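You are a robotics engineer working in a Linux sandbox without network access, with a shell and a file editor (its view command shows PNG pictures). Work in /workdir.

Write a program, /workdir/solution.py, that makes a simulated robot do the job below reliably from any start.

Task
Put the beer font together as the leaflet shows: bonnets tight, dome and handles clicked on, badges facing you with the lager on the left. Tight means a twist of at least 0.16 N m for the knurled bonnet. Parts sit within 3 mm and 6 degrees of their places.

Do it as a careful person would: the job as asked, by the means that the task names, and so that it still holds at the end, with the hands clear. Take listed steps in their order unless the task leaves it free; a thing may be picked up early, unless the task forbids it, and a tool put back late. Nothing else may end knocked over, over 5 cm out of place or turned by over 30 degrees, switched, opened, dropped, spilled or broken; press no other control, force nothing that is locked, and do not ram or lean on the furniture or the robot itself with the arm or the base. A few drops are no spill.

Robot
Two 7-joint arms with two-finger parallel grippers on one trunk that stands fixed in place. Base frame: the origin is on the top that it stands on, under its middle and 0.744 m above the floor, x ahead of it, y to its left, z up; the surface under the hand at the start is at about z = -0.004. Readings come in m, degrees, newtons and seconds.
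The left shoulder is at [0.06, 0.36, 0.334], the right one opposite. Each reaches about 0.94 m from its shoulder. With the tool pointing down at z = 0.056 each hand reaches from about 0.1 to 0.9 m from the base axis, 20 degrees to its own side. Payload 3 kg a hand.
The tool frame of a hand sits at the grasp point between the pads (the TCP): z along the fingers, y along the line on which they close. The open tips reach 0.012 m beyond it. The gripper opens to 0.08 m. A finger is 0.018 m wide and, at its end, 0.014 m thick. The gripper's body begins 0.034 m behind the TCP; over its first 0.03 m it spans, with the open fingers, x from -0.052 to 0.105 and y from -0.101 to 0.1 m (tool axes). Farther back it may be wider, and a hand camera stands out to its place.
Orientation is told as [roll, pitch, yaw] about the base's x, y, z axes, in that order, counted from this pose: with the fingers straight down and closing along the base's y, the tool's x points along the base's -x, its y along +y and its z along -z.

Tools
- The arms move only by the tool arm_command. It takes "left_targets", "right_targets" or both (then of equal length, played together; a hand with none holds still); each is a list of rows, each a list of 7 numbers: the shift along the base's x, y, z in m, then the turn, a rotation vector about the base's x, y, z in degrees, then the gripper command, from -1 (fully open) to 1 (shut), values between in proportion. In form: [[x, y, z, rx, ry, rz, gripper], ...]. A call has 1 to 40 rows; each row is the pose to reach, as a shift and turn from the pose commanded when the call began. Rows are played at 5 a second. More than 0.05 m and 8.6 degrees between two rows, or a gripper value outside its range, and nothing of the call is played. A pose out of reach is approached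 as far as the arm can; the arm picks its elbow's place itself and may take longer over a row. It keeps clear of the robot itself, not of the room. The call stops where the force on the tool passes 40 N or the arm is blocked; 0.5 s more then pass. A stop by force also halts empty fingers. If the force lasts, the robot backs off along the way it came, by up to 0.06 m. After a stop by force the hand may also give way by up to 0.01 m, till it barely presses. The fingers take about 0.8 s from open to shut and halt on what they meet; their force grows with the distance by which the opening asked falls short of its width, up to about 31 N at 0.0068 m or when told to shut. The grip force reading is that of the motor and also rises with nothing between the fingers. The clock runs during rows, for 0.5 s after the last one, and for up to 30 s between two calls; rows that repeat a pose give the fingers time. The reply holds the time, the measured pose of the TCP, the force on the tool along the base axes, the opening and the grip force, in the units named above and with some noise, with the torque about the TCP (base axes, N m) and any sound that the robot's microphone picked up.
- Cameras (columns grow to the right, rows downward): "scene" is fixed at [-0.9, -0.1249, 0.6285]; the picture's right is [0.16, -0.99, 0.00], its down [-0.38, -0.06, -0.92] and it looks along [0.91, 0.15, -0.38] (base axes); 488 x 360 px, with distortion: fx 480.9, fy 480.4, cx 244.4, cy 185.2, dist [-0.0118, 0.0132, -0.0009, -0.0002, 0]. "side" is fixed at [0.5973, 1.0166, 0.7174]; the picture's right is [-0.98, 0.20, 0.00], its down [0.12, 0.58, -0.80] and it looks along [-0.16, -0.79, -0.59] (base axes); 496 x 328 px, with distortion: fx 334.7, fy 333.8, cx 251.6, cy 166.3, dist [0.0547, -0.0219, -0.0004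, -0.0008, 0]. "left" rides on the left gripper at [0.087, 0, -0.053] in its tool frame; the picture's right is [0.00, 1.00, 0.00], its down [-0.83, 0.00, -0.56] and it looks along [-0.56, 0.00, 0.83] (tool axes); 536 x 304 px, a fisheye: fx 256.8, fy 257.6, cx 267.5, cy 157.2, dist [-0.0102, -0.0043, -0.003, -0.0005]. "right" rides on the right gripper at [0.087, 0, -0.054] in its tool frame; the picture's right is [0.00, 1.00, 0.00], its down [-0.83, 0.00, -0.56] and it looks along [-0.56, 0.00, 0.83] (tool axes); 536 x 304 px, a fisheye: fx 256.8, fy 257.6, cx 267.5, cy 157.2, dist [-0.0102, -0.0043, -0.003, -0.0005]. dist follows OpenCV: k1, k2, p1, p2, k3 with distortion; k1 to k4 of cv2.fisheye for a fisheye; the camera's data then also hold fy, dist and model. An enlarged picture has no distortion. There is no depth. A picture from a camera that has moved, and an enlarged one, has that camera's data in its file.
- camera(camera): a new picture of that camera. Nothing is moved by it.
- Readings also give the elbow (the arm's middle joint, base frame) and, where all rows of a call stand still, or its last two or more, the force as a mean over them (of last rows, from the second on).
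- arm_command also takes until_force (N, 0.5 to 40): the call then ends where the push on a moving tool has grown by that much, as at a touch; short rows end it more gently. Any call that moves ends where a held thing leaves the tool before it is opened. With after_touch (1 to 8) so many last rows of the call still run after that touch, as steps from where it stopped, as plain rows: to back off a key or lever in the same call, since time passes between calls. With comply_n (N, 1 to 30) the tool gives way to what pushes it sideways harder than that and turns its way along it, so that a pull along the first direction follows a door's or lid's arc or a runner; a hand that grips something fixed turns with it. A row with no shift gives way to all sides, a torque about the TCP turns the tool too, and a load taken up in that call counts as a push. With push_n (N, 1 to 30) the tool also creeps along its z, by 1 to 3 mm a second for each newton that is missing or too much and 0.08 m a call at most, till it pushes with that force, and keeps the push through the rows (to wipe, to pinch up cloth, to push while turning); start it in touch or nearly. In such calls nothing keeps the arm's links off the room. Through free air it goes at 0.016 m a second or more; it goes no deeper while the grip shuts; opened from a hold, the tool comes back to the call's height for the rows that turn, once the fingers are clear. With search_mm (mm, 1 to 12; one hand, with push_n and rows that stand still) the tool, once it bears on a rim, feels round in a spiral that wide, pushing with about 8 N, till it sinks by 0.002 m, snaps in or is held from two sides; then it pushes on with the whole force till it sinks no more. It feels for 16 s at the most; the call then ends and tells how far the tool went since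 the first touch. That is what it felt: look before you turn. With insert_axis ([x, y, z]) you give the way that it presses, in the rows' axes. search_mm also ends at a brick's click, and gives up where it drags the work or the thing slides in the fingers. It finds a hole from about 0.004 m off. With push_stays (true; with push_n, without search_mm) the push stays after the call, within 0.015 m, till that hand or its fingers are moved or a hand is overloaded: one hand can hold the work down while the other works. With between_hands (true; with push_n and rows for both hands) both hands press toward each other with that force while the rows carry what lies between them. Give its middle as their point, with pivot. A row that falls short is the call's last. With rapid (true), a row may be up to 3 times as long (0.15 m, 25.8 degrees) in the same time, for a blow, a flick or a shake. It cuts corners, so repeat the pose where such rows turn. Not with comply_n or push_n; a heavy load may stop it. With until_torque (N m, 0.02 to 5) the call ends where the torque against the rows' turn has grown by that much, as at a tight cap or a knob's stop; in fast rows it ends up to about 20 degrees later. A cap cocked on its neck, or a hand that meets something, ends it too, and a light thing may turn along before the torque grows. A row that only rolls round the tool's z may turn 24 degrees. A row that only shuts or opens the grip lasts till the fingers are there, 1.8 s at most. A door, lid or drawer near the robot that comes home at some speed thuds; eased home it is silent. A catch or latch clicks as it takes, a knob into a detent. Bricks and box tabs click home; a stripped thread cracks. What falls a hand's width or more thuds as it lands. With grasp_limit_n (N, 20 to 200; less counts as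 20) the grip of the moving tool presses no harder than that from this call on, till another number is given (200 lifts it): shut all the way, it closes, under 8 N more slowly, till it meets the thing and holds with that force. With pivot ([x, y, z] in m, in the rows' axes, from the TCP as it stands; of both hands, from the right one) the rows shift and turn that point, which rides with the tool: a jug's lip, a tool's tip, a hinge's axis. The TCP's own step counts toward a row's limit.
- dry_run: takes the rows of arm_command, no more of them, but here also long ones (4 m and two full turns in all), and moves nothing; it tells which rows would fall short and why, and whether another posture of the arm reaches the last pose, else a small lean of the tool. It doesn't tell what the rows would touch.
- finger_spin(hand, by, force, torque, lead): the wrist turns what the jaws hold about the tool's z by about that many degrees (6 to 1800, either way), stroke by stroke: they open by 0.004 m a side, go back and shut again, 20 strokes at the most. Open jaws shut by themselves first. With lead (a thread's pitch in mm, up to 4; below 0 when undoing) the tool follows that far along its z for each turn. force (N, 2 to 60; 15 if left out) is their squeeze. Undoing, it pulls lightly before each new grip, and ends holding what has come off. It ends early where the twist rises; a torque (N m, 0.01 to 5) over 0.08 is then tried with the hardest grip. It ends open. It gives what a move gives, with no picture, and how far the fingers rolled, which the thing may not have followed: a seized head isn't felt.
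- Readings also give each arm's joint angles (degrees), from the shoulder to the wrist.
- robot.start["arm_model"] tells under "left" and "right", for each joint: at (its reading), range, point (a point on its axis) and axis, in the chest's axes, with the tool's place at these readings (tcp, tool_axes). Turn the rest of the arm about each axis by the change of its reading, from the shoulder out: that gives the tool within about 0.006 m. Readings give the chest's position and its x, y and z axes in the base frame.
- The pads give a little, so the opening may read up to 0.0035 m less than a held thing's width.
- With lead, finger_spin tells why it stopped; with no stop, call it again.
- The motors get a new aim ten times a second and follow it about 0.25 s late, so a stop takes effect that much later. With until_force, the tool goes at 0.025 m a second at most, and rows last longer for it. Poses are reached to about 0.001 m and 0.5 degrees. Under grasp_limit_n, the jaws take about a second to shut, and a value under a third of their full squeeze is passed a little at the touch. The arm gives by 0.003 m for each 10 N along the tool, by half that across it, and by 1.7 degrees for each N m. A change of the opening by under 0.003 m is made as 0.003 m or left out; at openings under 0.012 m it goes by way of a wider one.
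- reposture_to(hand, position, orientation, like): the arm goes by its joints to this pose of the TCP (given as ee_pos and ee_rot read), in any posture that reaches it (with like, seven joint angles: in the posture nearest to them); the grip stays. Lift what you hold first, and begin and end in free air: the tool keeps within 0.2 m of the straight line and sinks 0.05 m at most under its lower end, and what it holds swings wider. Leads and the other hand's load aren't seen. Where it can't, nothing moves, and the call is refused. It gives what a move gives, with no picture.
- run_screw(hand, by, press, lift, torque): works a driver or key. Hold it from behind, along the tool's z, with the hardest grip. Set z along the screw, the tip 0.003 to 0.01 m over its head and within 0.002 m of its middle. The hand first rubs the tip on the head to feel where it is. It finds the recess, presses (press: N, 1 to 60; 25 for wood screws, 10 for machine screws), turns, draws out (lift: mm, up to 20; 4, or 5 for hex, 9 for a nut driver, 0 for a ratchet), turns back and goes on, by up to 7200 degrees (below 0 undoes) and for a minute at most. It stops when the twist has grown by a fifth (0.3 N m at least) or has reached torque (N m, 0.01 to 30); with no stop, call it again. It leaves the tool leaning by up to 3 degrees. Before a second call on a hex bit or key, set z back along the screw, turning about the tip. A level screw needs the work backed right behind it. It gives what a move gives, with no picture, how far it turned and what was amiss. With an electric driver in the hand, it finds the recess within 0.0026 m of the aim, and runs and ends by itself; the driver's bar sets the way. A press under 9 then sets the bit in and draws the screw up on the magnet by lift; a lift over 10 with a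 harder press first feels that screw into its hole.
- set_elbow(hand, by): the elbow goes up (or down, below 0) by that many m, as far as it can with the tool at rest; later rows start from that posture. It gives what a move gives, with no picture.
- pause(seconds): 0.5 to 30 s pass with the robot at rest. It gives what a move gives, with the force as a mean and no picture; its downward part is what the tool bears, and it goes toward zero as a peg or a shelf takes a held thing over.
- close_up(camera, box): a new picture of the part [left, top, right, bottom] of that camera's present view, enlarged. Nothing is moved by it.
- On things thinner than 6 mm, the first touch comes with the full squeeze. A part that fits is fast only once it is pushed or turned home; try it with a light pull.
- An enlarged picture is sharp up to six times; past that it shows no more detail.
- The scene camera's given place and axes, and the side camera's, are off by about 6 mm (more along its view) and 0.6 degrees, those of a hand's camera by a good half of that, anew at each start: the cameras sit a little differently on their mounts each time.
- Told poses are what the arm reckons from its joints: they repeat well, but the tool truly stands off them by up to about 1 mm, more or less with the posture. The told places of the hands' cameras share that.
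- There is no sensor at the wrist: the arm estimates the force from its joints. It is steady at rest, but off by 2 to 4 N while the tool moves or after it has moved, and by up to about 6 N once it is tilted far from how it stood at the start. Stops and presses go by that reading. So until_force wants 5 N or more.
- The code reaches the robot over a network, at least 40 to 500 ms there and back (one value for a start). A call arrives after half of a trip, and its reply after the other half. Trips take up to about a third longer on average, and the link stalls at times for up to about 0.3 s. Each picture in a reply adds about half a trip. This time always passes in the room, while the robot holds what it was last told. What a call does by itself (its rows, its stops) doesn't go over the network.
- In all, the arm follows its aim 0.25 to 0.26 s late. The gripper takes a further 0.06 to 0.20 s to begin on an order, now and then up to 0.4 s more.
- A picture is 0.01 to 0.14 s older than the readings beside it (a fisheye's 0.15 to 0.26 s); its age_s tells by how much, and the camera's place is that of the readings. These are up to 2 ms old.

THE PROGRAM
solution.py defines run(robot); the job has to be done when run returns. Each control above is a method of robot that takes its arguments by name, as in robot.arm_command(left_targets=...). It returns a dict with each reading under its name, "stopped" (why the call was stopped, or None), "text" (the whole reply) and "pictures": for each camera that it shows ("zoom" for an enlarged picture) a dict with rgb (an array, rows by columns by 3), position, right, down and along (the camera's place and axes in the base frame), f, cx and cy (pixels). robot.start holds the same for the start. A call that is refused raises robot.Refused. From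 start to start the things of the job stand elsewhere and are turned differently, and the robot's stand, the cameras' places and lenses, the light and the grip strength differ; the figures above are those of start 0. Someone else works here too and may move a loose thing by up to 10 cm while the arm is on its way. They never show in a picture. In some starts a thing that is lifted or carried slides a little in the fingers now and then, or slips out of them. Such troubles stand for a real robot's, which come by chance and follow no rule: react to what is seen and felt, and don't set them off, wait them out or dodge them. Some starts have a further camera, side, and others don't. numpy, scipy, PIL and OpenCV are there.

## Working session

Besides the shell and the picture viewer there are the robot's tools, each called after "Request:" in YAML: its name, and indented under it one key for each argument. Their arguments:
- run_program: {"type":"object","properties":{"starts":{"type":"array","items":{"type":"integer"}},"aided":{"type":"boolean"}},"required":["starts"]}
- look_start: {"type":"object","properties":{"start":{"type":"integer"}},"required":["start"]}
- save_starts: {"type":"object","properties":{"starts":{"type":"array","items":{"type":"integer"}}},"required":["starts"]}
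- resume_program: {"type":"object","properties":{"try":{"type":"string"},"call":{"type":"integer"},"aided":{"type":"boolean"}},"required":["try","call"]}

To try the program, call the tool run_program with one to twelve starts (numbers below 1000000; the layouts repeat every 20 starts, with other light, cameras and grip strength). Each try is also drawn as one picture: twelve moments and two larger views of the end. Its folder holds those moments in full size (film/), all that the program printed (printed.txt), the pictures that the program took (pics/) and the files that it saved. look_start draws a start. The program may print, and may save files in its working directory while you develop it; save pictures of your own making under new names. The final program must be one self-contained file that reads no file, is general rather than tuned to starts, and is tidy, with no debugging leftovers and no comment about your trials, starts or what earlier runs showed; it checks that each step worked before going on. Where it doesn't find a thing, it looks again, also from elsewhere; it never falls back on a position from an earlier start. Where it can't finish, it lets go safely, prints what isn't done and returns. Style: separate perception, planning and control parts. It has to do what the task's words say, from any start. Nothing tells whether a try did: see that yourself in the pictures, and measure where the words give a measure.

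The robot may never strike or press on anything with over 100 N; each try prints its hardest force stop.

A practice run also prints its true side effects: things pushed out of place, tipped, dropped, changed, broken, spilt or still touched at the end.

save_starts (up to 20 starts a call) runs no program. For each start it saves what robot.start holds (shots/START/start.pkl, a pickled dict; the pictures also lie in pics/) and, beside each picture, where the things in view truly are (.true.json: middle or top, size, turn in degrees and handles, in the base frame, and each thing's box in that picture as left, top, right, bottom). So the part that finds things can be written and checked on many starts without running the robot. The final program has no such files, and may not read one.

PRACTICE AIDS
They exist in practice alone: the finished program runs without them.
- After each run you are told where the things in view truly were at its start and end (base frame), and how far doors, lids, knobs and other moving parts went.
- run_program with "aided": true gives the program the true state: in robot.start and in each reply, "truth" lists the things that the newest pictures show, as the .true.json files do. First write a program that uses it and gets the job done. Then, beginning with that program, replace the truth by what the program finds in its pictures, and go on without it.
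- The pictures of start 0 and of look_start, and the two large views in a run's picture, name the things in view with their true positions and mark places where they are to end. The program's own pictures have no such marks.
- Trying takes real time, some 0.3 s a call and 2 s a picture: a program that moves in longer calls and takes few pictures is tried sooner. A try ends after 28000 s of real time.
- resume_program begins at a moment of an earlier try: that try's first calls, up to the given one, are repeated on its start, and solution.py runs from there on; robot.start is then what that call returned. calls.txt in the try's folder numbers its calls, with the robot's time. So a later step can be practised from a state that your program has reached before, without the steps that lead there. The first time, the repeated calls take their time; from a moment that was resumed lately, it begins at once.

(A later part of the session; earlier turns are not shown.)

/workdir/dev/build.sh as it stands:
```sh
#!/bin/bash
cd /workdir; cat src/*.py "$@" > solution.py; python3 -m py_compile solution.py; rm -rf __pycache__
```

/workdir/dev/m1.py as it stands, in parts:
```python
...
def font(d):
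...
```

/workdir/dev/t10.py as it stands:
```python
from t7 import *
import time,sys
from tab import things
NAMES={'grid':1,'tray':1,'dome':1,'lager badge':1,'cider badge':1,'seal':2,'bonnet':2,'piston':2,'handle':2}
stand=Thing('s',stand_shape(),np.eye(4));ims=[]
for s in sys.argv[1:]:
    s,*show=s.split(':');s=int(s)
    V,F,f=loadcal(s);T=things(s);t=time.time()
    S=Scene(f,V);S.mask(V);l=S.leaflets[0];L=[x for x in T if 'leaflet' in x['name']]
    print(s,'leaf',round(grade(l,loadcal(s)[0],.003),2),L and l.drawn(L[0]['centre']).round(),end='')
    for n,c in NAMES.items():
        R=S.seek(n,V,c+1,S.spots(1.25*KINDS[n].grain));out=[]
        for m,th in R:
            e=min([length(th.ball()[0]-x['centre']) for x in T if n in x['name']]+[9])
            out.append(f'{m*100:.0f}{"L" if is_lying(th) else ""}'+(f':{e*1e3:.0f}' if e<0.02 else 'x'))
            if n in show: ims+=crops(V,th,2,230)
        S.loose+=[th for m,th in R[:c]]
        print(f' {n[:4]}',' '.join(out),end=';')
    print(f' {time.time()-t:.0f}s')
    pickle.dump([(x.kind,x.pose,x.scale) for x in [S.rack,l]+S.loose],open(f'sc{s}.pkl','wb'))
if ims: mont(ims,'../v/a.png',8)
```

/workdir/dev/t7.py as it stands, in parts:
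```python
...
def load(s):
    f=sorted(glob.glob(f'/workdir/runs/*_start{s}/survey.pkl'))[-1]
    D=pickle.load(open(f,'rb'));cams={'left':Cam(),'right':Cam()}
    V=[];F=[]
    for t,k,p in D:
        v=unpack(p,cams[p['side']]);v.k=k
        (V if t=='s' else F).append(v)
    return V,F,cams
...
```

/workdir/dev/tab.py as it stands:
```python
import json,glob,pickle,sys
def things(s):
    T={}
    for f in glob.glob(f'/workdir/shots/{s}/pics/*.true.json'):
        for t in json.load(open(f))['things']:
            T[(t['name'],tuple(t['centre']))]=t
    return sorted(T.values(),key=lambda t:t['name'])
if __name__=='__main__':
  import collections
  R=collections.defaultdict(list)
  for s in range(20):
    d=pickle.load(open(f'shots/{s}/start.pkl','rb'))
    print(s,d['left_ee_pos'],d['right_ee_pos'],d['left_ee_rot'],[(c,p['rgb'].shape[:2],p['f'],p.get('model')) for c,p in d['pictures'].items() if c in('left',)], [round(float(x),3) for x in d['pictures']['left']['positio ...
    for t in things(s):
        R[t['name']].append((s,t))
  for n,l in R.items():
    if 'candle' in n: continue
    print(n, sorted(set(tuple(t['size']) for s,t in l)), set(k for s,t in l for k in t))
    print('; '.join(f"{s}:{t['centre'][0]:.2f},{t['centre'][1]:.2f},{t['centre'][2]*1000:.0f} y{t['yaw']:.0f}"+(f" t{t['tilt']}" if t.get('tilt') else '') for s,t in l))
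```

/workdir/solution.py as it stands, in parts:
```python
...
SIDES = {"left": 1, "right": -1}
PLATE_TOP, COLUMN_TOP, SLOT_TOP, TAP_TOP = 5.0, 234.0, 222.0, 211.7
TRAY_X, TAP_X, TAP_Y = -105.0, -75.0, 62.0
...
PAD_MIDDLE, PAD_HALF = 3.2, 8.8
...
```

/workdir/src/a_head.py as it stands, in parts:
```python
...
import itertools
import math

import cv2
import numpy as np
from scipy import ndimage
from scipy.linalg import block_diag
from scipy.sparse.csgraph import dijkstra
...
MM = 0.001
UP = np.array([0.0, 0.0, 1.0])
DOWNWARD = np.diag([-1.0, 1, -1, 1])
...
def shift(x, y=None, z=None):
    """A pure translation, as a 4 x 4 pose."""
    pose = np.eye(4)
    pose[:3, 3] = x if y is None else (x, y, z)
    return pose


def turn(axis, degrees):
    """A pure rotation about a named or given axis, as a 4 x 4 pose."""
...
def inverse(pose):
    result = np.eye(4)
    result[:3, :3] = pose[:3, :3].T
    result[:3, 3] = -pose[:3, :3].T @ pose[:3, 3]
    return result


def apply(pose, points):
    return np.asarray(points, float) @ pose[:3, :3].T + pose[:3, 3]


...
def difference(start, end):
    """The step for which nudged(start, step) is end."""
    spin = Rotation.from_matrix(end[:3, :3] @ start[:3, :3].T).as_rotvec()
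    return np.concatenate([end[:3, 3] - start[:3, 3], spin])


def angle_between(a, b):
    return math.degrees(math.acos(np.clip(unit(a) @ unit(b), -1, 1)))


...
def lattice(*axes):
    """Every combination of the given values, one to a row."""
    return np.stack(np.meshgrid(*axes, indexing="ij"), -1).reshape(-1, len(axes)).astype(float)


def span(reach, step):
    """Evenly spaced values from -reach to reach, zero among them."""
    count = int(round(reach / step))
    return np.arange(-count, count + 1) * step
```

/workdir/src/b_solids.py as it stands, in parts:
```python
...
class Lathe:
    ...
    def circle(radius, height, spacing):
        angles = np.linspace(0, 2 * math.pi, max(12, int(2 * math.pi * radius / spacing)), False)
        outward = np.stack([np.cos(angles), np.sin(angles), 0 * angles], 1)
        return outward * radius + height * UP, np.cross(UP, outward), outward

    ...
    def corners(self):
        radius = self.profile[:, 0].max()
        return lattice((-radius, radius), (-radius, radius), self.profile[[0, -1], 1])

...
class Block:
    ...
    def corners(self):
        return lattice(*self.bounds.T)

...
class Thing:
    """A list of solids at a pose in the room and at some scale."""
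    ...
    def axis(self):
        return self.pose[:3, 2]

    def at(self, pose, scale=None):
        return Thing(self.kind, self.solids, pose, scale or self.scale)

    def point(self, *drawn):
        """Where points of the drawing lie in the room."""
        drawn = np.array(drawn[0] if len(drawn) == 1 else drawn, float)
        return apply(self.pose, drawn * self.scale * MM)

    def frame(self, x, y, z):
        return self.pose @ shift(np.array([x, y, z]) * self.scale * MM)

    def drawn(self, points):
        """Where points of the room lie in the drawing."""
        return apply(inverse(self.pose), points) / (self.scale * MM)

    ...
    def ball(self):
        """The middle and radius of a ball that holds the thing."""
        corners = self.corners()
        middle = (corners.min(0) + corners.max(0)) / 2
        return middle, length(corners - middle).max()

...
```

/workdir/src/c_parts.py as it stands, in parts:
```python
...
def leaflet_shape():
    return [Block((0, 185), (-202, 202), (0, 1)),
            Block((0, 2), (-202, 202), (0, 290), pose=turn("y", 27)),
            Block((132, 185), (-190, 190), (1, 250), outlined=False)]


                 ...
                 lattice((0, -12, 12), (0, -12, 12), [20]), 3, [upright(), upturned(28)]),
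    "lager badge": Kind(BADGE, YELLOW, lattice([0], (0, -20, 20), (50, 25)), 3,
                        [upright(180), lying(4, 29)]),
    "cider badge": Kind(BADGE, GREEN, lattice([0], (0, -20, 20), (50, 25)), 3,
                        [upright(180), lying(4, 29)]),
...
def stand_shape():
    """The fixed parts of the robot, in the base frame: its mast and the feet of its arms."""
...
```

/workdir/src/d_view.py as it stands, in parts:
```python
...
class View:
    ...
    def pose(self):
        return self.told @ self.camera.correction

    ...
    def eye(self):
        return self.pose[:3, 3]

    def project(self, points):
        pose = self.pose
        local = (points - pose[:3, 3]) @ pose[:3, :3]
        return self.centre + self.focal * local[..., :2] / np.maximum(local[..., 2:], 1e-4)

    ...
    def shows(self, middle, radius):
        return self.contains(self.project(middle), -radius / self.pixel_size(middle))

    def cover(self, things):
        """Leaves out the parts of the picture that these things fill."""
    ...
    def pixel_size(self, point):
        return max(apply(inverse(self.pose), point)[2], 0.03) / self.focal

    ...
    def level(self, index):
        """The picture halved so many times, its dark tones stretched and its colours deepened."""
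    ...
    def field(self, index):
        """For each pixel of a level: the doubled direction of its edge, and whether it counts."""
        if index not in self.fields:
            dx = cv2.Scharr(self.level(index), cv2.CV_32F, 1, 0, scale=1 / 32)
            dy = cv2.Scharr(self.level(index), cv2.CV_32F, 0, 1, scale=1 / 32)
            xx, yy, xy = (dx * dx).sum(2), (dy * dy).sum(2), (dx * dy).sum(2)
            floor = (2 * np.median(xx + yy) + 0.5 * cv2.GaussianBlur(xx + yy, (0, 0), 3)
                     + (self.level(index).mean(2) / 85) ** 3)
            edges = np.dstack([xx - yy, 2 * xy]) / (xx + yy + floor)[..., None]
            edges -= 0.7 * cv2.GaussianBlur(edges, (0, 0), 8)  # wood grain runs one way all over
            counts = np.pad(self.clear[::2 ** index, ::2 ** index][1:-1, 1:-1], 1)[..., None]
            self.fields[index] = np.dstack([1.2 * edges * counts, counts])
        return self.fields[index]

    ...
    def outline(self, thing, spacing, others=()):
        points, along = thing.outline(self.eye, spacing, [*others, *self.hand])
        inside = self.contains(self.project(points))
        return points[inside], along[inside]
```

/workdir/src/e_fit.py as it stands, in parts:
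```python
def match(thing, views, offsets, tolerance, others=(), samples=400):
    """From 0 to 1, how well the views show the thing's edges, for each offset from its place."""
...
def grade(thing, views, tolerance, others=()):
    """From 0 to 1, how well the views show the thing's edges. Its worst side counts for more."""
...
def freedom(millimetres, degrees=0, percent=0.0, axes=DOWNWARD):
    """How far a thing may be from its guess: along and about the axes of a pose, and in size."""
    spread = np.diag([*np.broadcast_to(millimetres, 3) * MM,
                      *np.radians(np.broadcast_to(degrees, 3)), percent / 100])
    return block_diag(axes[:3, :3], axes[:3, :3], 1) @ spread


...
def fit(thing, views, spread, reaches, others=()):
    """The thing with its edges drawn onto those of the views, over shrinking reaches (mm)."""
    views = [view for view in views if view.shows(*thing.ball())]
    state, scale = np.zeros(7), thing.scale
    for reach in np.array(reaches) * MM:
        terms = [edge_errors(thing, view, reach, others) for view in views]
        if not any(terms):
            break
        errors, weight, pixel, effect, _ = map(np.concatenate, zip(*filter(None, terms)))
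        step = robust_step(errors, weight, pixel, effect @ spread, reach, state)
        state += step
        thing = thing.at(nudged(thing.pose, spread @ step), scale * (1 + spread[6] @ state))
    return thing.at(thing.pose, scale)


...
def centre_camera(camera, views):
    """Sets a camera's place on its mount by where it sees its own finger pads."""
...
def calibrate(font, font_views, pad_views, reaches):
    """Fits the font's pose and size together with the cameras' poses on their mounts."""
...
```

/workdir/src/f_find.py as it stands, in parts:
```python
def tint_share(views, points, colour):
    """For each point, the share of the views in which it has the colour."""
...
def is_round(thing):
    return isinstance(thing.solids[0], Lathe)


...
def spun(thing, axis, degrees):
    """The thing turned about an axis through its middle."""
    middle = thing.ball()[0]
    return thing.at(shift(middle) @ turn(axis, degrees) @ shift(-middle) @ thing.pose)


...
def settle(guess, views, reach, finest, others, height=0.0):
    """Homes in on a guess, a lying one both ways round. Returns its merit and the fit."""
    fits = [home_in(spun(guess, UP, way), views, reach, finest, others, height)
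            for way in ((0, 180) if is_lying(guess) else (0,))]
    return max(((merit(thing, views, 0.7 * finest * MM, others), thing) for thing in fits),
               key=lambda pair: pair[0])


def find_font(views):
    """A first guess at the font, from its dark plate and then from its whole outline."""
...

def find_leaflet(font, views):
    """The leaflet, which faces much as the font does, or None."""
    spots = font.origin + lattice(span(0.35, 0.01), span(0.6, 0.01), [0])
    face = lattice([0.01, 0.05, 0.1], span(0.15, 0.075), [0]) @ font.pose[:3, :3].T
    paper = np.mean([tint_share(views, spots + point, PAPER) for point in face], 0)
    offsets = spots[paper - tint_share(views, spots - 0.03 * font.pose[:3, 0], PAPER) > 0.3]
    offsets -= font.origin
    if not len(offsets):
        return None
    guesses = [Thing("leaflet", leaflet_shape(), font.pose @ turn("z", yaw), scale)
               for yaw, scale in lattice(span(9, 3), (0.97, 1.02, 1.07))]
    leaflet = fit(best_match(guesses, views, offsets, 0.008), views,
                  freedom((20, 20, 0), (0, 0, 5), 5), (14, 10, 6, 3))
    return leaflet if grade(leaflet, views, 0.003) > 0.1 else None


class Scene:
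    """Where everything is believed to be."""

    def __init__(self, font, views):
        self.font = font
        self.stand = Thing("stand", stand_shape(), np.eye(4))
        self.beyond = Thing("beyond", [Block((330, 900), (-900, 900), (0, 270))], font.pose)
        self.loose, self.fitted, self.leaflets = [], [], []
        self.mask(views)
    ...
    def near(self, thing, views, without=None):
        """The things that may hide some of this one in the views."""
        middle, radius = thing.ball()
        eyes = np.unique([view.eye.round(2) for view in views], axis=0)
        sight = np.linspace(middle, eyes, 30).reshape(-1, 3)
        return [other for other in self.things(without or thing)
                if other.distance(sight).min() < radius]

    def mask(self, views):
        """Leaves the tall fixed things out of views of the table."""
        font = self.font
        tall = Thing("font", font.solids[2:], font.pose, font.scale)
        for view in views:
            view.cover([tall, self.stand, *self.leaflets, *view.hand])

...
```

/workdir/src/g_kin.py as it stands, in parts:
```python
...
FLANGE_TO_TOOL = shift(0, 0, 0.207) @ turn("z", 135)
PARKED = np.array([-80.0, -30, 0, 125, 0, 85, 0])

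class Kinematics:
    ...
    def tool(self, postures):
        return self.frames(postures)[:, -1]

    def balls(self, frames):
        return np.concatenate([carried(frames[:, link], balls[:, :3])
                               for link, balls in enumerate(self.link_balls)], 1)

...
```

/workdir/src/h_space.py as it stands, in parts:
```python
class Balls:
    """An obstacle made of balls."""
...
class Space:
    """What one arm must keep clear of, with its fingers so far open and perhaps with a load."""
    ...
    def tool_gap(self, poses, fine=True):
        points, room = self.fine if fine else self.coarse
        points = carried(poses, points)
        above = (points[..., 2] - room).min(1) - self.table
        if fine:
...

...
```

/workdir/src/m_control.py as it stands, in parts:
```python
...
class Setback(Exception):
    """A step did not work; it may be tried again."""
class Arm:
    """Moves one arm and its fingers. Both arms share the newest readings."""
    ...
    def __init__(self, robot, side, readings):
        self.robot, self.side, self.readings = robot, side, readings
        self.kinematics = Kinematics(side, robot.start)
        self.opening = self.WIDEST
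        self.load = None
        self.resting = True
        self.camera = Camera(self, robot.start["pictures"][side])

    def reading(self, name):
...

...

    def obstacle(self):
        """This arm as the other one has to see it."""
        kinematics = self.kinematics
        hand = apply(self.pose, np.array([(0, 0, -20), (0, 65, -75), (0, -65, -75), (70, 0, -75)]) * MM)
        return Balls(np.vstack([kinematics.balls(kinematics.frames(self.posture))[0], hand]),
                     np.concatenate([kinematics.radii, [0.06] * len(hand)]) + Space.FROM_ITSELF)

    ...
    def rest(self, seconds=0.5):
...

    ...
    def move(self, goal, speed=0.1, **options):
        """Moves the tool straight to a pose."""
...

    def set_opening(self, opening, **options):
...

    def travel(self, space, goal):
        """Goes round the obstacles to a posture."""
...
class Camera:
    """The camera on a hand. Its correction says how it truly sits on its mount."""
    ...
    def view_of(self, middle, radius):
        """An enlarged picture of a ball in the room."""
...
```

View /workdir/v/a.png

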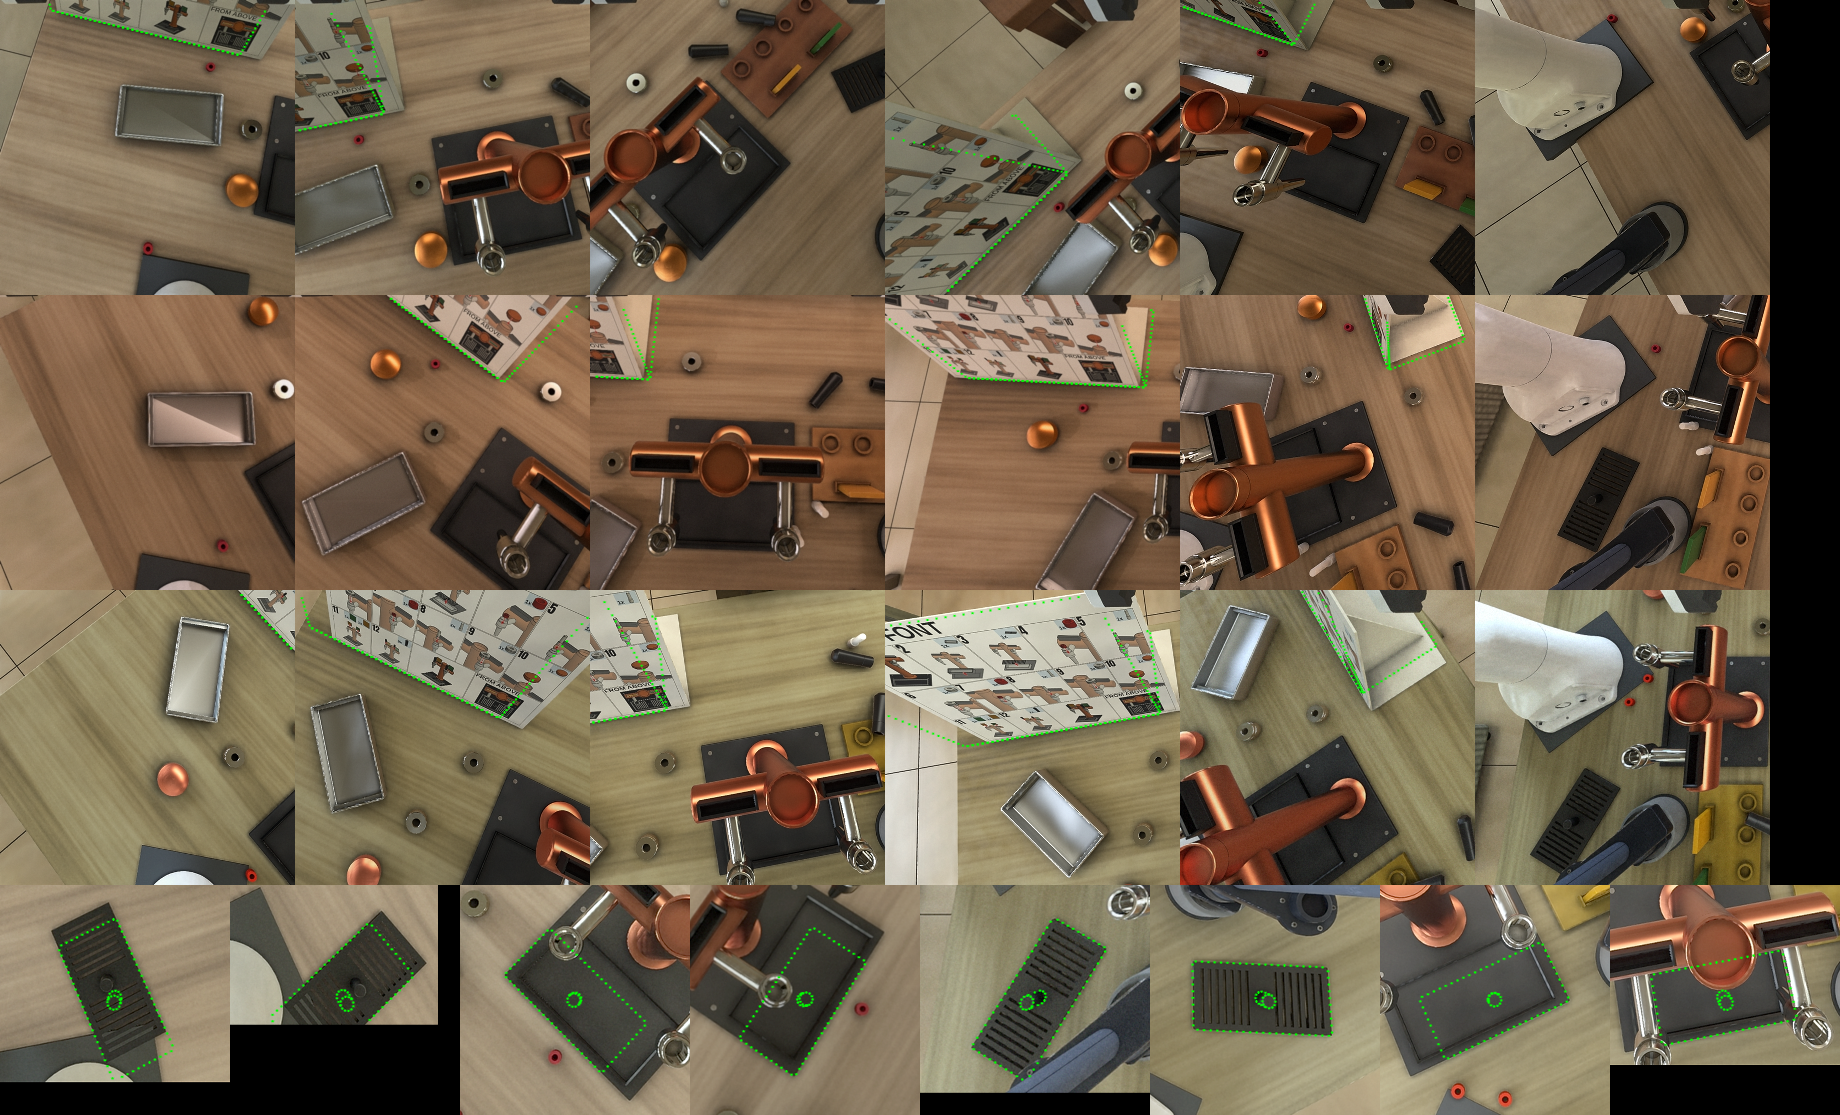

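```bash
cd /workdir && python3 - <<'EOF'
p='src/d_view.py';s=open(p).read()
a=s.index("            floor = (2 * np.median");b=s.index("            edges -= 0.7")
s=s[:a]+'''            energy = xx + yy
            floor = (2 * np.median(energy) + 0.5 * cv2.GaussianBlur(energy, (0, 0), 3)
                     + (self.level(index).mean(2) / 85) ** 3)
            gain = 0.8 / (energy + floor) + 0.5 / (energy + floor + 1500)
            edges = np.dstack([(xx - yy) * gain, 2 * xy * gain])
'''+s[b:]
s=s.replace("[1.2 * edges * counts, counts]","[edges * counts, counts]")
open(p,'w').write(s)
p='src/e_fit.py';s=open(p).read()
s=s.replace("    return thing.at(thing.pose, scale)\n","    return thing\n")
open(p,'w').write(s)
p='src/f_find.py';s=open(p).read()
a=s.index('def find_leaflet');b=s.index('class Scene')
s=s[:a]+'''def find_leaflet(font, views):
    """The leaflet, which faces much as the font does, or None."""
    spots = font.origin + lattice(span(0.35, 0.008), span(0.6, 0.008), [0])

    def paper(axes, drawn):
        points = spots[:, None] + np.array(drawn) * MM @ axes.T
        return tint_share(views, points.reshape(-1, 3), PAPER).reshape(len(spots), -1).mean(1)

    face, front = (lattice(xs, span(150, 75), [0]) for xs in ((10, 50, 100), [-30]))
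    spots = spots[np.argsort(paper(font.pose[:3, :3], front) - paper(font.pose[:3, :3], face))[:400]]
    best, leaflet = 0.25, None
    for yaw, scale in lattice(span(9, 3), (0.95, 1.0, 1.05, 1.1)):
        guess = Thing("leaflet", leaflet_shape(), font.pose @ turn("z", yaw), scale)
        axes = guess.pose[:3, :3] * scale
        ends = paper(axes, lattice((4, 10), (-192, 192), [0])) - paper(axes, [(0, -218, 0), (0, 218, 0)])
        scores = match(guess, views, spots - font.origin, 0.006) + 0.3 * ends
        if scores.max() > best:
            best, leaflet = scores.max(), guess.at(shift(spots[scores.argmax()] - font.origin) @ guess.pose)
    return leaflet and fit(leaflet, views, freedom((10, 10, 0), (0, 0, 3), 3), (8, 6, 4, 3))


'''+s[b:]
s=s.replace('''        tall = Thing("font", font.solids[2:], font.pose, font.scale)
        for view in views:
            view.cover([tall, self.stand, *self.leaflets, *view.hand])''','''        tall = [Thing(thing.kind, [solid for solid in thing.solids
                                   if apply(solid.pose, solid.corners())[:, 2].max() > 20],
                      thing.pose, thing.scale) for thing in (self.font, self.stand)]
        for view in views:
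            view.cover([*tall, *self.leaflets, *view.hand])''').replace("        font = self.font\n        tall","        tall")
open(p,'w').write(s)
EOF
cd dev; (timeout 550 python3 -u t10.py 0 1 2 3 4 > /tmp/a.txt 2>&1 &  timeout 550 python3 -u t10.py 5 6 7 8 9 10 > /tmp/b.txt 2>&1; wait); cat /tmp/a.txt /tmp/b.txt | sed 's/ dome.*; bonn/ bonn/' | tail -24
```

```text
0 leaf 0.54 [ 92.  -0. 129.] grid 65:1 25x; tray 50:1 23:12; bonn 51:0 43:1 18x; pist 62:1 62:0 14Lx; hand 60L:1 47L:1 8Lx; 50s
1 leaf 0.32 [ 92.   0. 128.] grid 65:1 28x; tray 46:2 28x; bonn 50:2 45:1 11x; pist 53:1 51:1 13Lx; hand 60L:2 51L:2 19x; 53s
2 leaf 0.33 [ 91.   1. 128.] grid 69:1 18x; tray 48:2 27:12; bonn 42:1 41:2 15x; pist 59:1 49:1 17Lx; hand 47L:0 36L:2 25Lx; 57s
3 leaf 0.23 [ 93.  -6. 130.] grid 68:1 18x; tray 49:2 25x; bonn 45:0 36:1 11x; pist 51:1 47:1 22Lx; hand 53L:1 51L:0 22Lx; 62s
4 leaf 0.36 [ 92.  -1. 128.] grid 62:2 29x; tray 57:2 22x; bonn 54:2 38:2 21x; pist 57:2 50:2 14Lx; hand 45L:2 14Lx; 48s
5 leaf 0.27 [ 90.  -0. 128.] grid 62:1 21x; tray 44:1 15x; bonn 49:2 43:1 13x; pist 64L:1 59L:1 17Lx; hand 51L:1 47L:1; 56s
6 leaf 0.22 [] grid 63:1 25x; tray 57:1 17x; bonn 45:1 41:1 11x; pist 64:1 60:1 18Lx; hand 64L:1 47L:1 18x; 59s
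7 leaf 0.27 [ 92.  -9. 128.] grid 64:1 28x; tray 52:1 31:13; bonn 40:2 36:3 12x; pist 58:1 52L:1 25Lx; hand 43L:1 35L:3 20Lx; 61s
8 leaf 0.3 [ 91.  -0. 128.] grid 34:12 30x; tray 42:2 24x; bonn 42:2 39:1 21x; pist 45:1 35:1 17Lx; hand 57L:1 50L:0 11Lx; 52s
9 leaf 0.4 [ 88.  -9. 122.] grid 62:1 20x; tray 41:1 27x; bonn 44:1 37:1 16x; pist 59:1 51:0 19Lx; hand 60:2 50L:1 21Lx; 46s
10 leaf 0.3 [ 91.  -1. 128.] grid 64:2 6x; tray 49:2 24:11; bonn 45:0 41:2 9x; pist 60L:1 56:1 19Lx; hand 48L:1 21x 20x; 52s
```

```bash
cd /workdir && ls runs/008_start8/pics | head -12 | tr '\n' ' '; cat > src/i_plan.py <<'EOF'

class Step(NamedTuple):
    """One step of the leaflet: a part, its seat on the font, and the height where it enters."""
    title: str
    kind: str
    seat: tuple
    mouth: float


class Hold(NamedTuple):
    """The tool's pose on a part, the part's width there, and how much this is to be avoided."""
    grip: np.ndarray
    width: float
    cost: float


class Approach(NamedTuple):
    """Tool poses that lead to a grasp or a seat, the posture for the first, and the opening."""
    poses: np.ndarray
    posture: np.ndarray
    opening: float
    cost: float


NO_APPROACH = Approach(None, None, 0.0, math.inf)
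FINGER_TIP = 12.0


def from_above(floor, tilt, yaw=0, x=0.0, y=0.0):
    """A grip on an upright part, with the finger tips reaching down to floor (mm)."""
    depth, angle = 7.0, math.radians(tilt)
    height = floor + (FINGER_TIP - depth) * math.cos(angle) + PAD_HALF * abs(math.sin(angle))
    return (shift(x * MM, y * MM, height * MM) @ turn("z", yaw) @ turn("y", tilt) @ DOWNWARD
            @ shift(0, 0, -depth * MM))


def from_aside(height, bite, tilt):
    """A grip on a lying part, with the finger tips reaching bite (mm) past its axis."""
    angle = math.radians(tilt)
    back = max(PAD_HALF * (abs(math.sin(angle)) + abs(math.cos(angle))) - bite, 0)
    return (shift(math.copysign(back, tilt) * MM, 0, height * MM) @ turn("y", tilt) @ DOWNWARD
            @ shift(0, 0, -PAD_MIDDLE * MM))


def holds(part):
    """The ways to hold a part, but for those that its symmetry adds."""
    size, found = part.scale, []

    def add(grip, width, cost):
        found.append(Hold(grip, width * size * MM, cost))

    if part.kind == "tray":
        for tilt, way in lattice((0, 15, -15, 30), (1, -1)):
            add(from_above(24 * size - 16, tilt, 90 * way, 43.7 * size, -14 * way), 2.7, abs(tilt) / 30)
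    elif part.kind == "grid":
        for tilt, yaw in lattice((0, 10, -10, 18, -18, 25, 32, 40), range(0, 180, 15)):
            add(from_above(5.5, tilt, yaw), 16, abs(tilt) / 40)
    elif part.kind.endswith("badge"):
        for tilt, yaw in lattice((0, 15, -15, 30, -30, 45), (0, 90, 180, 270)):
            width, cost = (8, 0.0) if yaw % 180 else (52, 0.3)
            add(from_above(58 * size - 20, tilt, yaw), width, cost + abs(tilt) / 50)
    elif part.kind in ("piston", "handle"):
        top, reach, middle, bite, width = {"piston": (50, 15, 38, 4.8, 12),
                                           "handle": (72, 24, 44, 9, 24)}[part.kind]
        for tilt in (0, 15, -15, 30, -30, 45):
            add(from_above(top * size - reach, tilt), width, abs(tilt) / 25)
        for tilt in (45, 60, 75, 90, -45, -60, -75, -90):
            add(from_aside(middle * size, bite * size, tilt), width, 2 + abs(abs(tilt) - 75) / 100)
    else:
        floor, width = {"seal": (3.5, 15.4), "bonnet": (3, 34), "dome": (9.5, 52)}[part.kind]
        for tilt in (0, 10, -10, 20, -20):
            add(from_above(floor * size, tilt), width, abs(tilt) / 8)
    return sorted(found, key=lambda hold: hold.cost)


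def symmetries(part):
    """The turns about its own axis that leave a part as it is."""
    step = 15 if is_round(part) else 360 if part.kind.endswith("badge") else 180
    return np.array([turn("z", yaw) for yaw in range(0, 360, step)])


def way_to_grasp(grasp):
    """Two places to look from, the grasp, and the way out."""
    lift = shift(0, 0, 0.035)
    return np.array([grasp @ shift(0, 0, -0.085), grasp @ shift(0, 0, -0.036), grasp, lift @ grasp,
                     lift @ grasp @ shift(0, 0, -0.04)])


def way_to_seat(seated, step, font):
    """Two places to look from, the seat, and the way out."""
    depth = (step.mouth - step.seat[2]) * font.scale * MM
    under_taps = step.seat[2] < 100
    away = font.pose[:3, :3] @ ((-0.11, 0, 0.025) if under_taps else (0, 0, 0.04))
    above = shift(0, 0, depth + (0.02 if under_taps else 0.03)) @ seated
    clear = seated @ shift(0, 0, -0.035)
    return np.array([shift(away) @ above, above, seated, clear, shift(away) @ clear])


class Planner:
    """Chooses arms, holds and ways that keep clear of the scene."""

    def __init__(self, scene, arms):
        self.scene, self.arms = scene, arms

    def space(self, arm, opening=None, load=None, without=None):
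        others = [other.obstacle() for other in self.arms if other is not arm]
        return Space(arm.kinematics, self.scene.things(without) + others, self.scene.table,
                     opening or arm.width, load)

    def approach(self, arm, ways, width, without=None, load=None):
        """The easiest of the ways for fingers that open a little wider than width."""
        best = NO_APPROACH
        for spare, dislike in ((0.014, 0.0), (0.007, 0.6)):
            if best.cost < dislike + 0.4:
                break
            space = self.space(arm, width + spare, without=without)
            rows, gaps = np.arange(len(ways)), np.full(len(ways), Space.AMPLE)
            checks = [(space, 2), *((space, index) for index in (0, 1, 3, 4))]
            if load is not None:
                laden = self.space(arm, width, load, without)
                checks += [(laden, 0), (laden, 1)]
            for checked, index in checks:
                if len(rows):
                    gaps = np.minimum(gaps, checked.tool_gap(ways[rows, index]))
                    rows, gaps = rows[gaps > 0.0008], gaps[gaps > 0.0008]
            if not len(rows):
                continue
            postures, costs = space.reach(ways[rows])
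            costs += dislike + 0.002 / gaps
            pick = costs.argmin()
            if costs[pick] < best.cost:
                best = Approach(ways[rows[pick]], postures[pick, 0], width + spare, costs[pick])
        return best

    def to_grasp(self, arm, part, hold):
        ways = [way_to_grasp(grasp) for grasp in part.pose @ symmetries(part) @ hold.grip]
        return self.approach(arm, np.array(ways), hold.width, without=part)

    def to_seat(self, arm, part, hold, step):
        font = self.scene.font
        ways = [way_to_seat(seated, step, font)
                for seated in font.frame(*step.seat) @ symmetries(part) @ hold.grip]
        return self.approach(arm, np.array(ways), hold.width, load=part.at(inverse(hold.grip)))

    def choose(self, parts, step):
        """The part, arm, hold and approach with which a step is easiest; None if there is none."""
        lowest, choice = math.inf, None
        for hold, arm in itertools.product(holds(parts[0]), self.arms):
            if hold.cost + 0.3 > lowest:
                break
            grasps = [self.to_grasp(arm, part, hold) for part in parts]
            grasp, part = min(zip(grasps, parts), key=lambda pair: pair[0].cost)
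            cost = hold.cost + grasp.cost + 0.25 * arm.parked
            if cost < lowest:
                cost += self.to_seat(arm, part, hold, step).cost
            if cost < lowest:
                lowest, choice = cost, (part, arm, hold, grasp)
        return choice

    def to_view(self, arm, target, distance, direction=UP):
        """A posture from which the arm's camera sees a point from about that direction."""
        slants = [(slant, yaw) for slant in (0, 15, 30, 45) for yaw in range(0, 360, 45 if slant else 360)]
        poses, dislikes = [], []
        for (slant, bearing), yaw, pitch in itertools.product(slants, range(0, 360, 30), (0, 25)):
            outward = (turn("z", bearing) @ turn("y", slant))[:3, 2]
            pose = turn("z", yaw) @ turn("y", pitch) @ DOWNWARD
            camera = pose @ arm.camera.mount
            off_axis = angle_between(-outward, camera[:3, :3] @ (0, -0.15, 1))
            if off_axis < 14:
                poses.append(shift(target + distance * outward - camera[:3, 3]) @ pose)
                dislikes.append(angle_between(outward, direction) / 20 + off_axis / 40)
        space, poses = self.space(arm), np.array(poses)
        free = space.tool_gap(poses, fine=False) > 0.02
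        postures, costs = space.reach(poses[free, None])
        costs += np.array(dislikes)[free]
        return postures[costs.argmin(), 0] if np.isfinite(costs).any() else None

    def to_survey(self, arm):
        """Postures from which the arm's camera overlooks its half of the table."""
        sign, poses = SIDES[arm.side], []
        for x, y, yaw in ((0.38, 0.48, 10), (0.5, 0.22, -15), (0.36, 0.04, -50), (0.17, 0.12, -65)):
            pose = turn("z", yaw * sign) @ turn("y", 25) @ DOWNWARD
            poses.append(shift((x, y * sign, 0.53) - (pose @ arm.camera.mount)[:3, 3]) @ pose)
        postures, costs = self.space(arm).reach(np.array(poses)[:, None])
        return postures[np.isfinite(costs), 0]


class UnknownScene:
    """Stands in for the scene until it has been seen: nothing on the table is this tall."""

    table = 0.29

    @staticmethod
    def things(without=None):
        return [Thing("stand", stand_shape(), np.eye(4))]

EOF
cat > src/p_job.py <<'EOF'

# ======================================================================================
# The job
# ======================================================================================

def leaflet_steps():
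    steps = [Step("drip tray", "tray", (TRAY_X, 0, PLATE_TOP), 11),
             Step("drip grid", "grid", (TRAY_X, 0, 22), 29)]
    for side, sign in SIDES.items():
        steps += [Step(f"{side} {kind}", kind, (TAP_X, sign * TAP_Y, height), mouth)
                  for kind, height, mouth in (("seal", 186, TAP_TOP), ("piston", 195, TAP_TOP),
                                              ("bonnet", 202, 245))]
    steps.append(Step("dome", "dome", (0, 0, 225.7), COLUMN_TOP))
    steps += [Step(kind, kind, (0, SIDES[side] * TAP_Y, 208), SLOT_TOP)
              for kind, side in (("lager badge", "left"), ("cider badge", "right"))]
    steps += [Step(f"{side} handle", "handle", (TAP_X, sign * TAP_Y, 229), 245)
              for side, sign in SIDES.items()]
    return steps


class Job:
    def __init__(self, robot):
        readings = dict(robot.start)
        self.arms = [Arm(robot, side, readings) for side in SIDES]
        self.scene = UnknownScene()
        self.planner = Planner(self.scene, self.arms)
        self.steps = leaflet_steps()

    def go(self, arm, posture):
        """Takes an arm to a posture, once the other one is out of the way."""
        for other in self.arms:
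            if other is not arm:
                self.park(other)
        arm.parked = False
        arm.travel(self.planner.space(arm, load=arm.load), posture)

    def park(self, arm):
        if not arm.parked:
            others = [other.obstacle(other.posture) for other in self.arms if other is not arm]
            arm.travel(Space(arm.kinematics, self.scene.things() + others, self.scene.table,
                             arm.width, arm.load), PARKED)
            arm.parked = True

    def survey(self):
        views = []
        for arm in sorted(self.arms, key=lambda arm: arm.parked):
            for posture in self.planner.to_survey(arm):
                self.go(arm, posture)
                views += arm.camera.overview()
        return views

    def get_bearings(self):
        """Finds the font and what stands around it, and calibrates the cameras on the way."""
        pad_views = []
        for arm in sorted(self.arms, key=lambda arm: -arm.pose[1, 3] * SIDES[arm.side]):
            self.park(arm)
            views = arm.camera.views_of_pads()
            centre_camera(arm.camera, views)
            pad_views += views
        views = self.survey()
        for view in views:
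            view.cover(self.scene.things())
        font = find_font(views)
        font = calibrate(font, [view for view in views if view.shows(*font.ball())], pad_views,
                         (10, 8, 6, 4, 2.5, 1.5, 1.5))
        self.scene = self.planner.scene = Scene(font, views)
        for arm in sorted(self.arms, key=lambda arm: arm.parked):
            direction = font.pose[:3, :3] @ (-0.35, 0.6 * SIDES[arm.side], 1)
            posture = self.planner.to_view(arm, font.point(-70, 0, 0), 0.34, direction)
            if posture is not None:
                self.go(arm, posture)
                views += [arm.camera.view_of(font.point(x, y, 0), 0.085)
                          for x, y in lattice((-115, -5), (-55, 55))]
        self.scene.mask(views)
        return views

    def find_parts(self, views):
        wanted = [step.kind for step in self.steps]
        for name in ("grid", "tray", "dome", "lager badge", "cider badge", "seal", "bonnet", "piston", "handle"):
            spots = self.scene.spots(1.25 * KINDS[name].grain)
            found = self.scene.seek(name, views, wanted.count(name), spots)
            self.scene.loose += [thing for score, thing in found if score > 0.2]

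    def inspect(self, arm, part, poses):
        """Looks at a part from two poses on the way to it and returns it as it is seen."""
        views = []
        for pose in poses:
            arm.move(pose)
            middle, radius = part.ball()
            views.append(arm.camera.view_of(middle, radius + 0.01))
        others = self.scene.near(part, views)
        score, seen = settle(part, views, 4 * KINDS[part.kind].grain, 0.4, others)
        if score < 0.25:
            raise Setback(f"the {part.kind} is not where it was")
        return seen

    def take(self, step):
        choice = self.planner.choose([t for t in self.scene.loose if t.kind == step.kind], step)
        if choice is None:
            raise Setback(f"no way to take the {step.title}")
        part, arm, hold, approach = choice
        arm.set_opening(approach.opening)
        self.go(arm, approach.posture)
        seen = self.inspect(arm, part, approach.poses[:2])
        poses = way_to_grasp(seen.pose @ inverse(part.pose) @ approach.poses[2])
        arm.move(poses[1])
        arm.move(poses[2], 0.04)
        arm.rest()
        arm.load = seen.at(inverse(arm.pose) @ seen.pose)
        arm.set_opening(0.0)
        self.scene.loose.remove(part)
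        arm.move(poses[3], 0.05)
        arm.move(poses[4])
        self.check_load(arm)
        return arm

    def check_load(self, arm):
        held = arm.load.at(arm.pose @ arm.load.pose)
        middle, radius = held.ball()
        view = arm.camera.view_of(middle, radius + 0.006)
        held = arm.load.at(view.tool @ arm.load.pose)
        seen = fit(held, [view], freedom((0.6, 1, 0.6), 3, 0.4, view.tool), (2, 1.2, 0.7, 0.4))
        arm.load = arm.load.at(inverse(view.tool) @ seen.pose)

    def put(self, arm, step):
        scene = self.scene
        hold = Hold(inverse(arm.load.pose), arm.width + 0.002, 0)
        approach = self.planner.to_seat(arm, arm.load, hold, step)
        self.go(arm, approach.posture)
        target = scene.font.point(*step.seat[:2], step.mouth if step.kind != "bonnet" else 228)
        views = []
        for pose in approach.poses[:2]:
            arm.move(pose)
            views.append(arm.camera.view_of(target, min(arm.load.ball()[1], 0.1) + 0.015))
            views[-1].hand.append(arm.load.at(arm.pose @ arm.load.pose))
        seat = approach.poses[2] @ arm.load.pose
        self.check_load(arm)
        font = fit(scene.font, views, freedom(1.5, 0.05), (2.5, 1.5, 0.8, 0.5), scene.fitted)
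        seat = shift(font.point(step.seat) - scene.font.point(step.seat)) @ seat
        seated = seat @ inverse(arm.load.pose)
        depth = (step.mouth - step.seat[2]) * font.scale * MM
        arm.move(shift(0, 0, depth + 0.004) @ seated, 0.05)
        arm.rest()
        if step.kind == "seal":
            arm.move(shift(0, 0, depth - 0.003) @ seated, 0.01, until_force=6)
        else:
            arm.move(shift(0, 0, -0.012) @ seated, 0.012, until_force=7)
        arm.camera.view_of(target, min(arm.load.ball()[1], 0.1) + 0.015)
        self.note(arm, step, font)
        if step.kind in ("piston", "dome", "handle"):
            arm.move(shift(0, 0, -0.016) @ arm.pose, 0.006, until_force=24)
            self.note(arm, step, font)
            arm.rest()
            self.note(arm, step, font)
        if step.kind == "bonnet":
            arm.call("finger_spin", hand=arm.side, by=1800, force=15, torque=0.25, lead=2)
        scene.fitted.append(arm.load.at(scene.font.frame(*step.seat)))
        arm.set_opening(approach.opening)
        arm.load = None
        poses = way_to_seat(arm.pose, step, font)
        arm.move(poses[3], 0.05)
        views = [arm.camera.view_of(*scene.fitted[-1].ball())]
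        arm.move(poses[4])
        views.append(arm.camera.view_of(*scene.fitted[-1].ball()))

    def note(self, arm, step, font):
        pass


def run(robot):
    job = Job(robot)
    job.find_parts(job.get_bearings())
    for step in job.steps:
        job.put(job.take(step), step)
    for arm in job.arms:
        job.park(arm)
EOF
python3 - <<'EOF'
import os
os.chdir('/workdir')
p='src/a_head.py';s=open(p).read()
s=s.replace("import math\n","import math\nfrom typing import NamedTuple\n").replace("from scipy import ndimage\n","");open(p,'w').write(s)
p='src/g_kin.py';s=open(p).read()
s=s.replace("PARKED = np.array([-80.0, -30, 0, 125, 0, 85, 0])","PARKED = np.array([-80.0, -12, 0, 112, 0, 80, 0])");open(p,'w').write(s)
p='src/f_find.py';s=open(p).read()
s=s.replace("            view.cover([*tall,","            view.clear[:] = 1\n            view.cover([*tall,");open(p,'w').write(s)
p='src/m_control.py';s=open(p).read()
s=s.replace("        self.resting = True\n","        self.resting, self.parked = True, False\n")
s=s.replace('''    def obstacle(self):
        """This arm as the other one has to see it."""
        kinematics = self.kinematics
        hand = apply(self.pose, np.array([(0, 0, -20), (0, 65, -75), (0, -65, -75), (70, 0, -75)]) * MM)
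        return Balls(np.vstack([kinematics.balls(kinematics.frames(self.posture))[0], hand]),''','''    def obstacle(self, posture=PARKED):
        """This arm, in a posture, as the other one has to see it."""
        kinematics = self.kinematics
        frames = kinematics.frames(posture)
        hand = apply(frames[0, -1],
                     np.array([(0, 0, -20), (0, 65, -75), (0, -65, -75), (70, 0, -75)]) * MM)
        return Balls(np.vstack([kinematics.balls(frames)[0], hand]),''')
s=s.rstrip()+'''

    def overview(self):
        """Most of what the camera sees, in three enlarged pictures."""
        return [self.enlarge(np.reshape(box * self.size, -1)) for box in
                np.array([[(0.3, 0), (0.7, 0.74)], [(0.11, 0.07), (0.37, 0.74)],
                          [(0.63, 0.07), (0.89, 0.74)]])]

    def views_of_pads(self):
        arm = self.arm
        views = [self.view_of(apply(arm.pose, (0.006, side * (arm.width / 2 + 0.006), 0.003)), 0.02)
                 for side in (1, -1)]
        for view in views:
            view.hand = []
        return views

'''
open(p,'w').write(s)
EOF
cat > dev/dbg.py <<'EOF'

import pickle, time, os
np.set_printoptions(suppress=True,linewidth=200,precision=2)
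class Spy:
    "logs every call; keeps the pictures' data"
    def __init__(s,robot):
        s.r=robot;s.start=robot.start;s.Refused=robot.Refused;s.n=0;s.f=open('log.txt','w');s.t0=time.time();s.truth=[];s.k=0;s.dump=open('fits.pkl','wb')
    def log(s,*a):
        print(*a,file=s.f,flush=True)
    def __getattr__(s,name):
        def call(**kw):
            side=kw.get('hand') or kw.get('camera') or ('left' if 'left_targets' in kw else 'right' if 'right_targets' in kw else s.__dict__.get('side','left'))
            s.side=side
            brief=' '.join(f'{k}={v}' if not k.endswith('targets') else f'{len(v)}x{np.round(np.array(v[-1][:3])*1e3,1).tolist()}' for k,v in kw.items() if k not in('hand','camera','position','orientation','like','box','seconds'))
            try: o=getattr(s.r,name)(**kw)
            except s.Refused as e:
                s.log('REFUSED',name,side,np.round(kw.get('like',[])),np.round(kw.get('position',[]),3),e);raise
            s.n+=1
            if 'time' in o:
                std=('stopped','text','time','pictures','truth','chest position','chest axes')
                extra={k:v for k,v in o.items() if k not in std and not k.startswith(('left_','right_')) and 'joints allow' not in k}
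                s.log(f"  #{s.n} t{o['time']:.0f}/{time.time()-s.t0:.0f}",name[:5],side[0],brief,np.round(np.array(o[side+'_ee_pos'])*1e3,1).tolist(),'F',o[side+'_force'],'w',round(o[side+'_width']*1e3,1),o[side+'_gripper_force'],np.round(o[side+'_joint angles']).astype(int).tolist() if name=='reposture_to' else '','STOP '+o['stopped'] if o['stopped'] else '','EXTRA '+str(extra) if extra else '')
                if name=='finger_spin' or o['stopped'] or 'search_mm' in kw: print(s.n,o['text'],file=open('texts.txt','a'))
            if 'truth' in o: s.truth=o['truth']
            return o
        return call
def pack(v):
    return dict(n=v.n,f=v.focal,cx=v.centre[0],cy=v.centre[1],told=v.told,side=v.camera.arm.side,corr=v.camera.correction.copy(),cast=getattr(v.camera,'cast',None),hand=(v.tool,v.opening),more=v.hand)
def _tile(v,th,others,size=300):
    k=size/max(v.rgb.shape[:2]);im=cv2.resize((255*(v.rgb[...,::-1]/255.)**0.75).astype(np.uint8),None,fx=k,fy=k,interpolation=cv2.INTER_AREA)
    P,_=v.outline(th,v.pixel_size(th.ball()[0])*9,others)
    for u,w in (v.project(P)+.5)*k-.5: cv2.circle(im,(int(u*16),int(w*16)),8,(0,255,0),-1,cv2.LINE_AA,4)
    return im[::-1,::-1]
def _install(S):
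    import sys
    G=globals();depth=[0]
    e0=Camera.enlarge
    def enlarge(self,box):
        v=e0(self,box);v.n=S.n;return v
    Camera.enlarge=enlarge
    def wrapfit(name,oi):
        f0=G[name]
        def f(*a,**k):
            depth[0]+=1
            try: r=f0(*a,**k)
            finally: depth[0]-=1
            g,V=a[:2]
            if depth[0]==0 and len(V)<=3 and g.kind!='pads':
                th=r[1] if isinstance(r,tuple) else r;oth=a[oi] if len(a)>oi else k.get('others',());S.k+=1
                R=V[-1].tool[:3,:3];who=sys._getframe(1).f_code.co_name
                c=g.drawn(g.ball()[0]) if g.kind!='font' else g.drawn(V[-1].tool[:3,3])
                S.log(f'FIT{S.k} {who} {g.kind} tool-d',(th.point(c)-g.point(c))@R*1e3,np.degrees(difference(g.pose,th.pose)[3:]@R),f's{th.scale/g.scale:.3f} g{grade(g,V,.0004,oth):.2f}>{grade(th,V,.0004,oth):.2f}',f'm{r[0]:.2f}' if isinstance(r,tuple) else '')
                cv2.imwrite(f'f{S.k}.jpg',np.hstack([_tile(v,th,oth) for v in V]))
                pickle.dump((S.k,who,g,th,[pack(v) for v in V],list(oth)),S.dump);S.dump.flush()
            return r
        G[name]=f
    wrapfit('fit',4);wrapfit('settle',4)
    for n,i in (('find_in_hand',9),('find_seated',2)):
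        if n in G: wrapfit(n,i)
    s0=Scene.seek
    def seek(self,name,views,*a,**k):
        t=time.time();depth[0]+=1
        try: r=s0(self,name,views,*a,**k)
        finally: depth[0]-=1
        S.log('SEEK',name,len(views),[(round(float(m),2),(th.ball()[0]*1e3).round().tolist(),round(float(th.axis[2]),2)) for m,th in r],f'{time.time()-t:.0f}s')
        pickle.dump(([pack(v) for v in views],self),open(f'seek{views[0].n}_{name[:4]}.pkl','wb'));return r
    Scene.seek=seek
    c0=Planner.choose
    def choose(self,parts,step,*a,**k):
        t=time.time();pickle.dump((self.scene,step),open(f'scene{S.n}.pkl','wb'));r=c0(self,parts,step,*a,**k)
        S.log(f'CHOOSE @{S.n}',step.title,r and (r[1].side,'tilt',round(angle_between(r[2].grip[:3,2],-UP)*np.sign(r[2].grip[2,0]+1e-9)),round(float(r[2].cost),2),round(float(r[3].cost),2),round(float(r[3].opening),3)),f'{time.time()-t:.0f}s');return r
    Planner.choose=choose
    def note(self,arm,step,font):
        p=arm.pose@arm.load.pose;S.log('NOTE',step.title,'origin-seat',font.drawn(p[:3,3])-step.seat,'tilt',round(angle_between(p[:3,2],UP),1),'F',arm.reading('force'))
    Job.note=note
    i0=Setback.__init__
    def init(self,*a): S.log('SETBACK',*a);i0(self,*a)
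    Setback.__init__=init
    for c in list(G.values()):
        if isinstance(c,type) and c.__module__==Job.__module__ and c.__name__!='Job':
            c.__module__='__main__';setattr(sys.modules['__main__'],c.__name__,c)
_run=run
def run(robot):
    S=Spy(robot);_install(S);pickle.dump({k:v for k,v in robot.start.items() if k!='truth'},open('start.pkl','wb'))
    _run(S)
EOF
dev/build.sh dev/dbg.py && echo ok
```

```text
000_left.json 000_left.png 000_right.json 000_right.png 000_scene.json 000_scene.png 000_side.json 000_side.png 008_zoom.json 008_zoom.png 009_zoom.json 009_zoom.png ok
```

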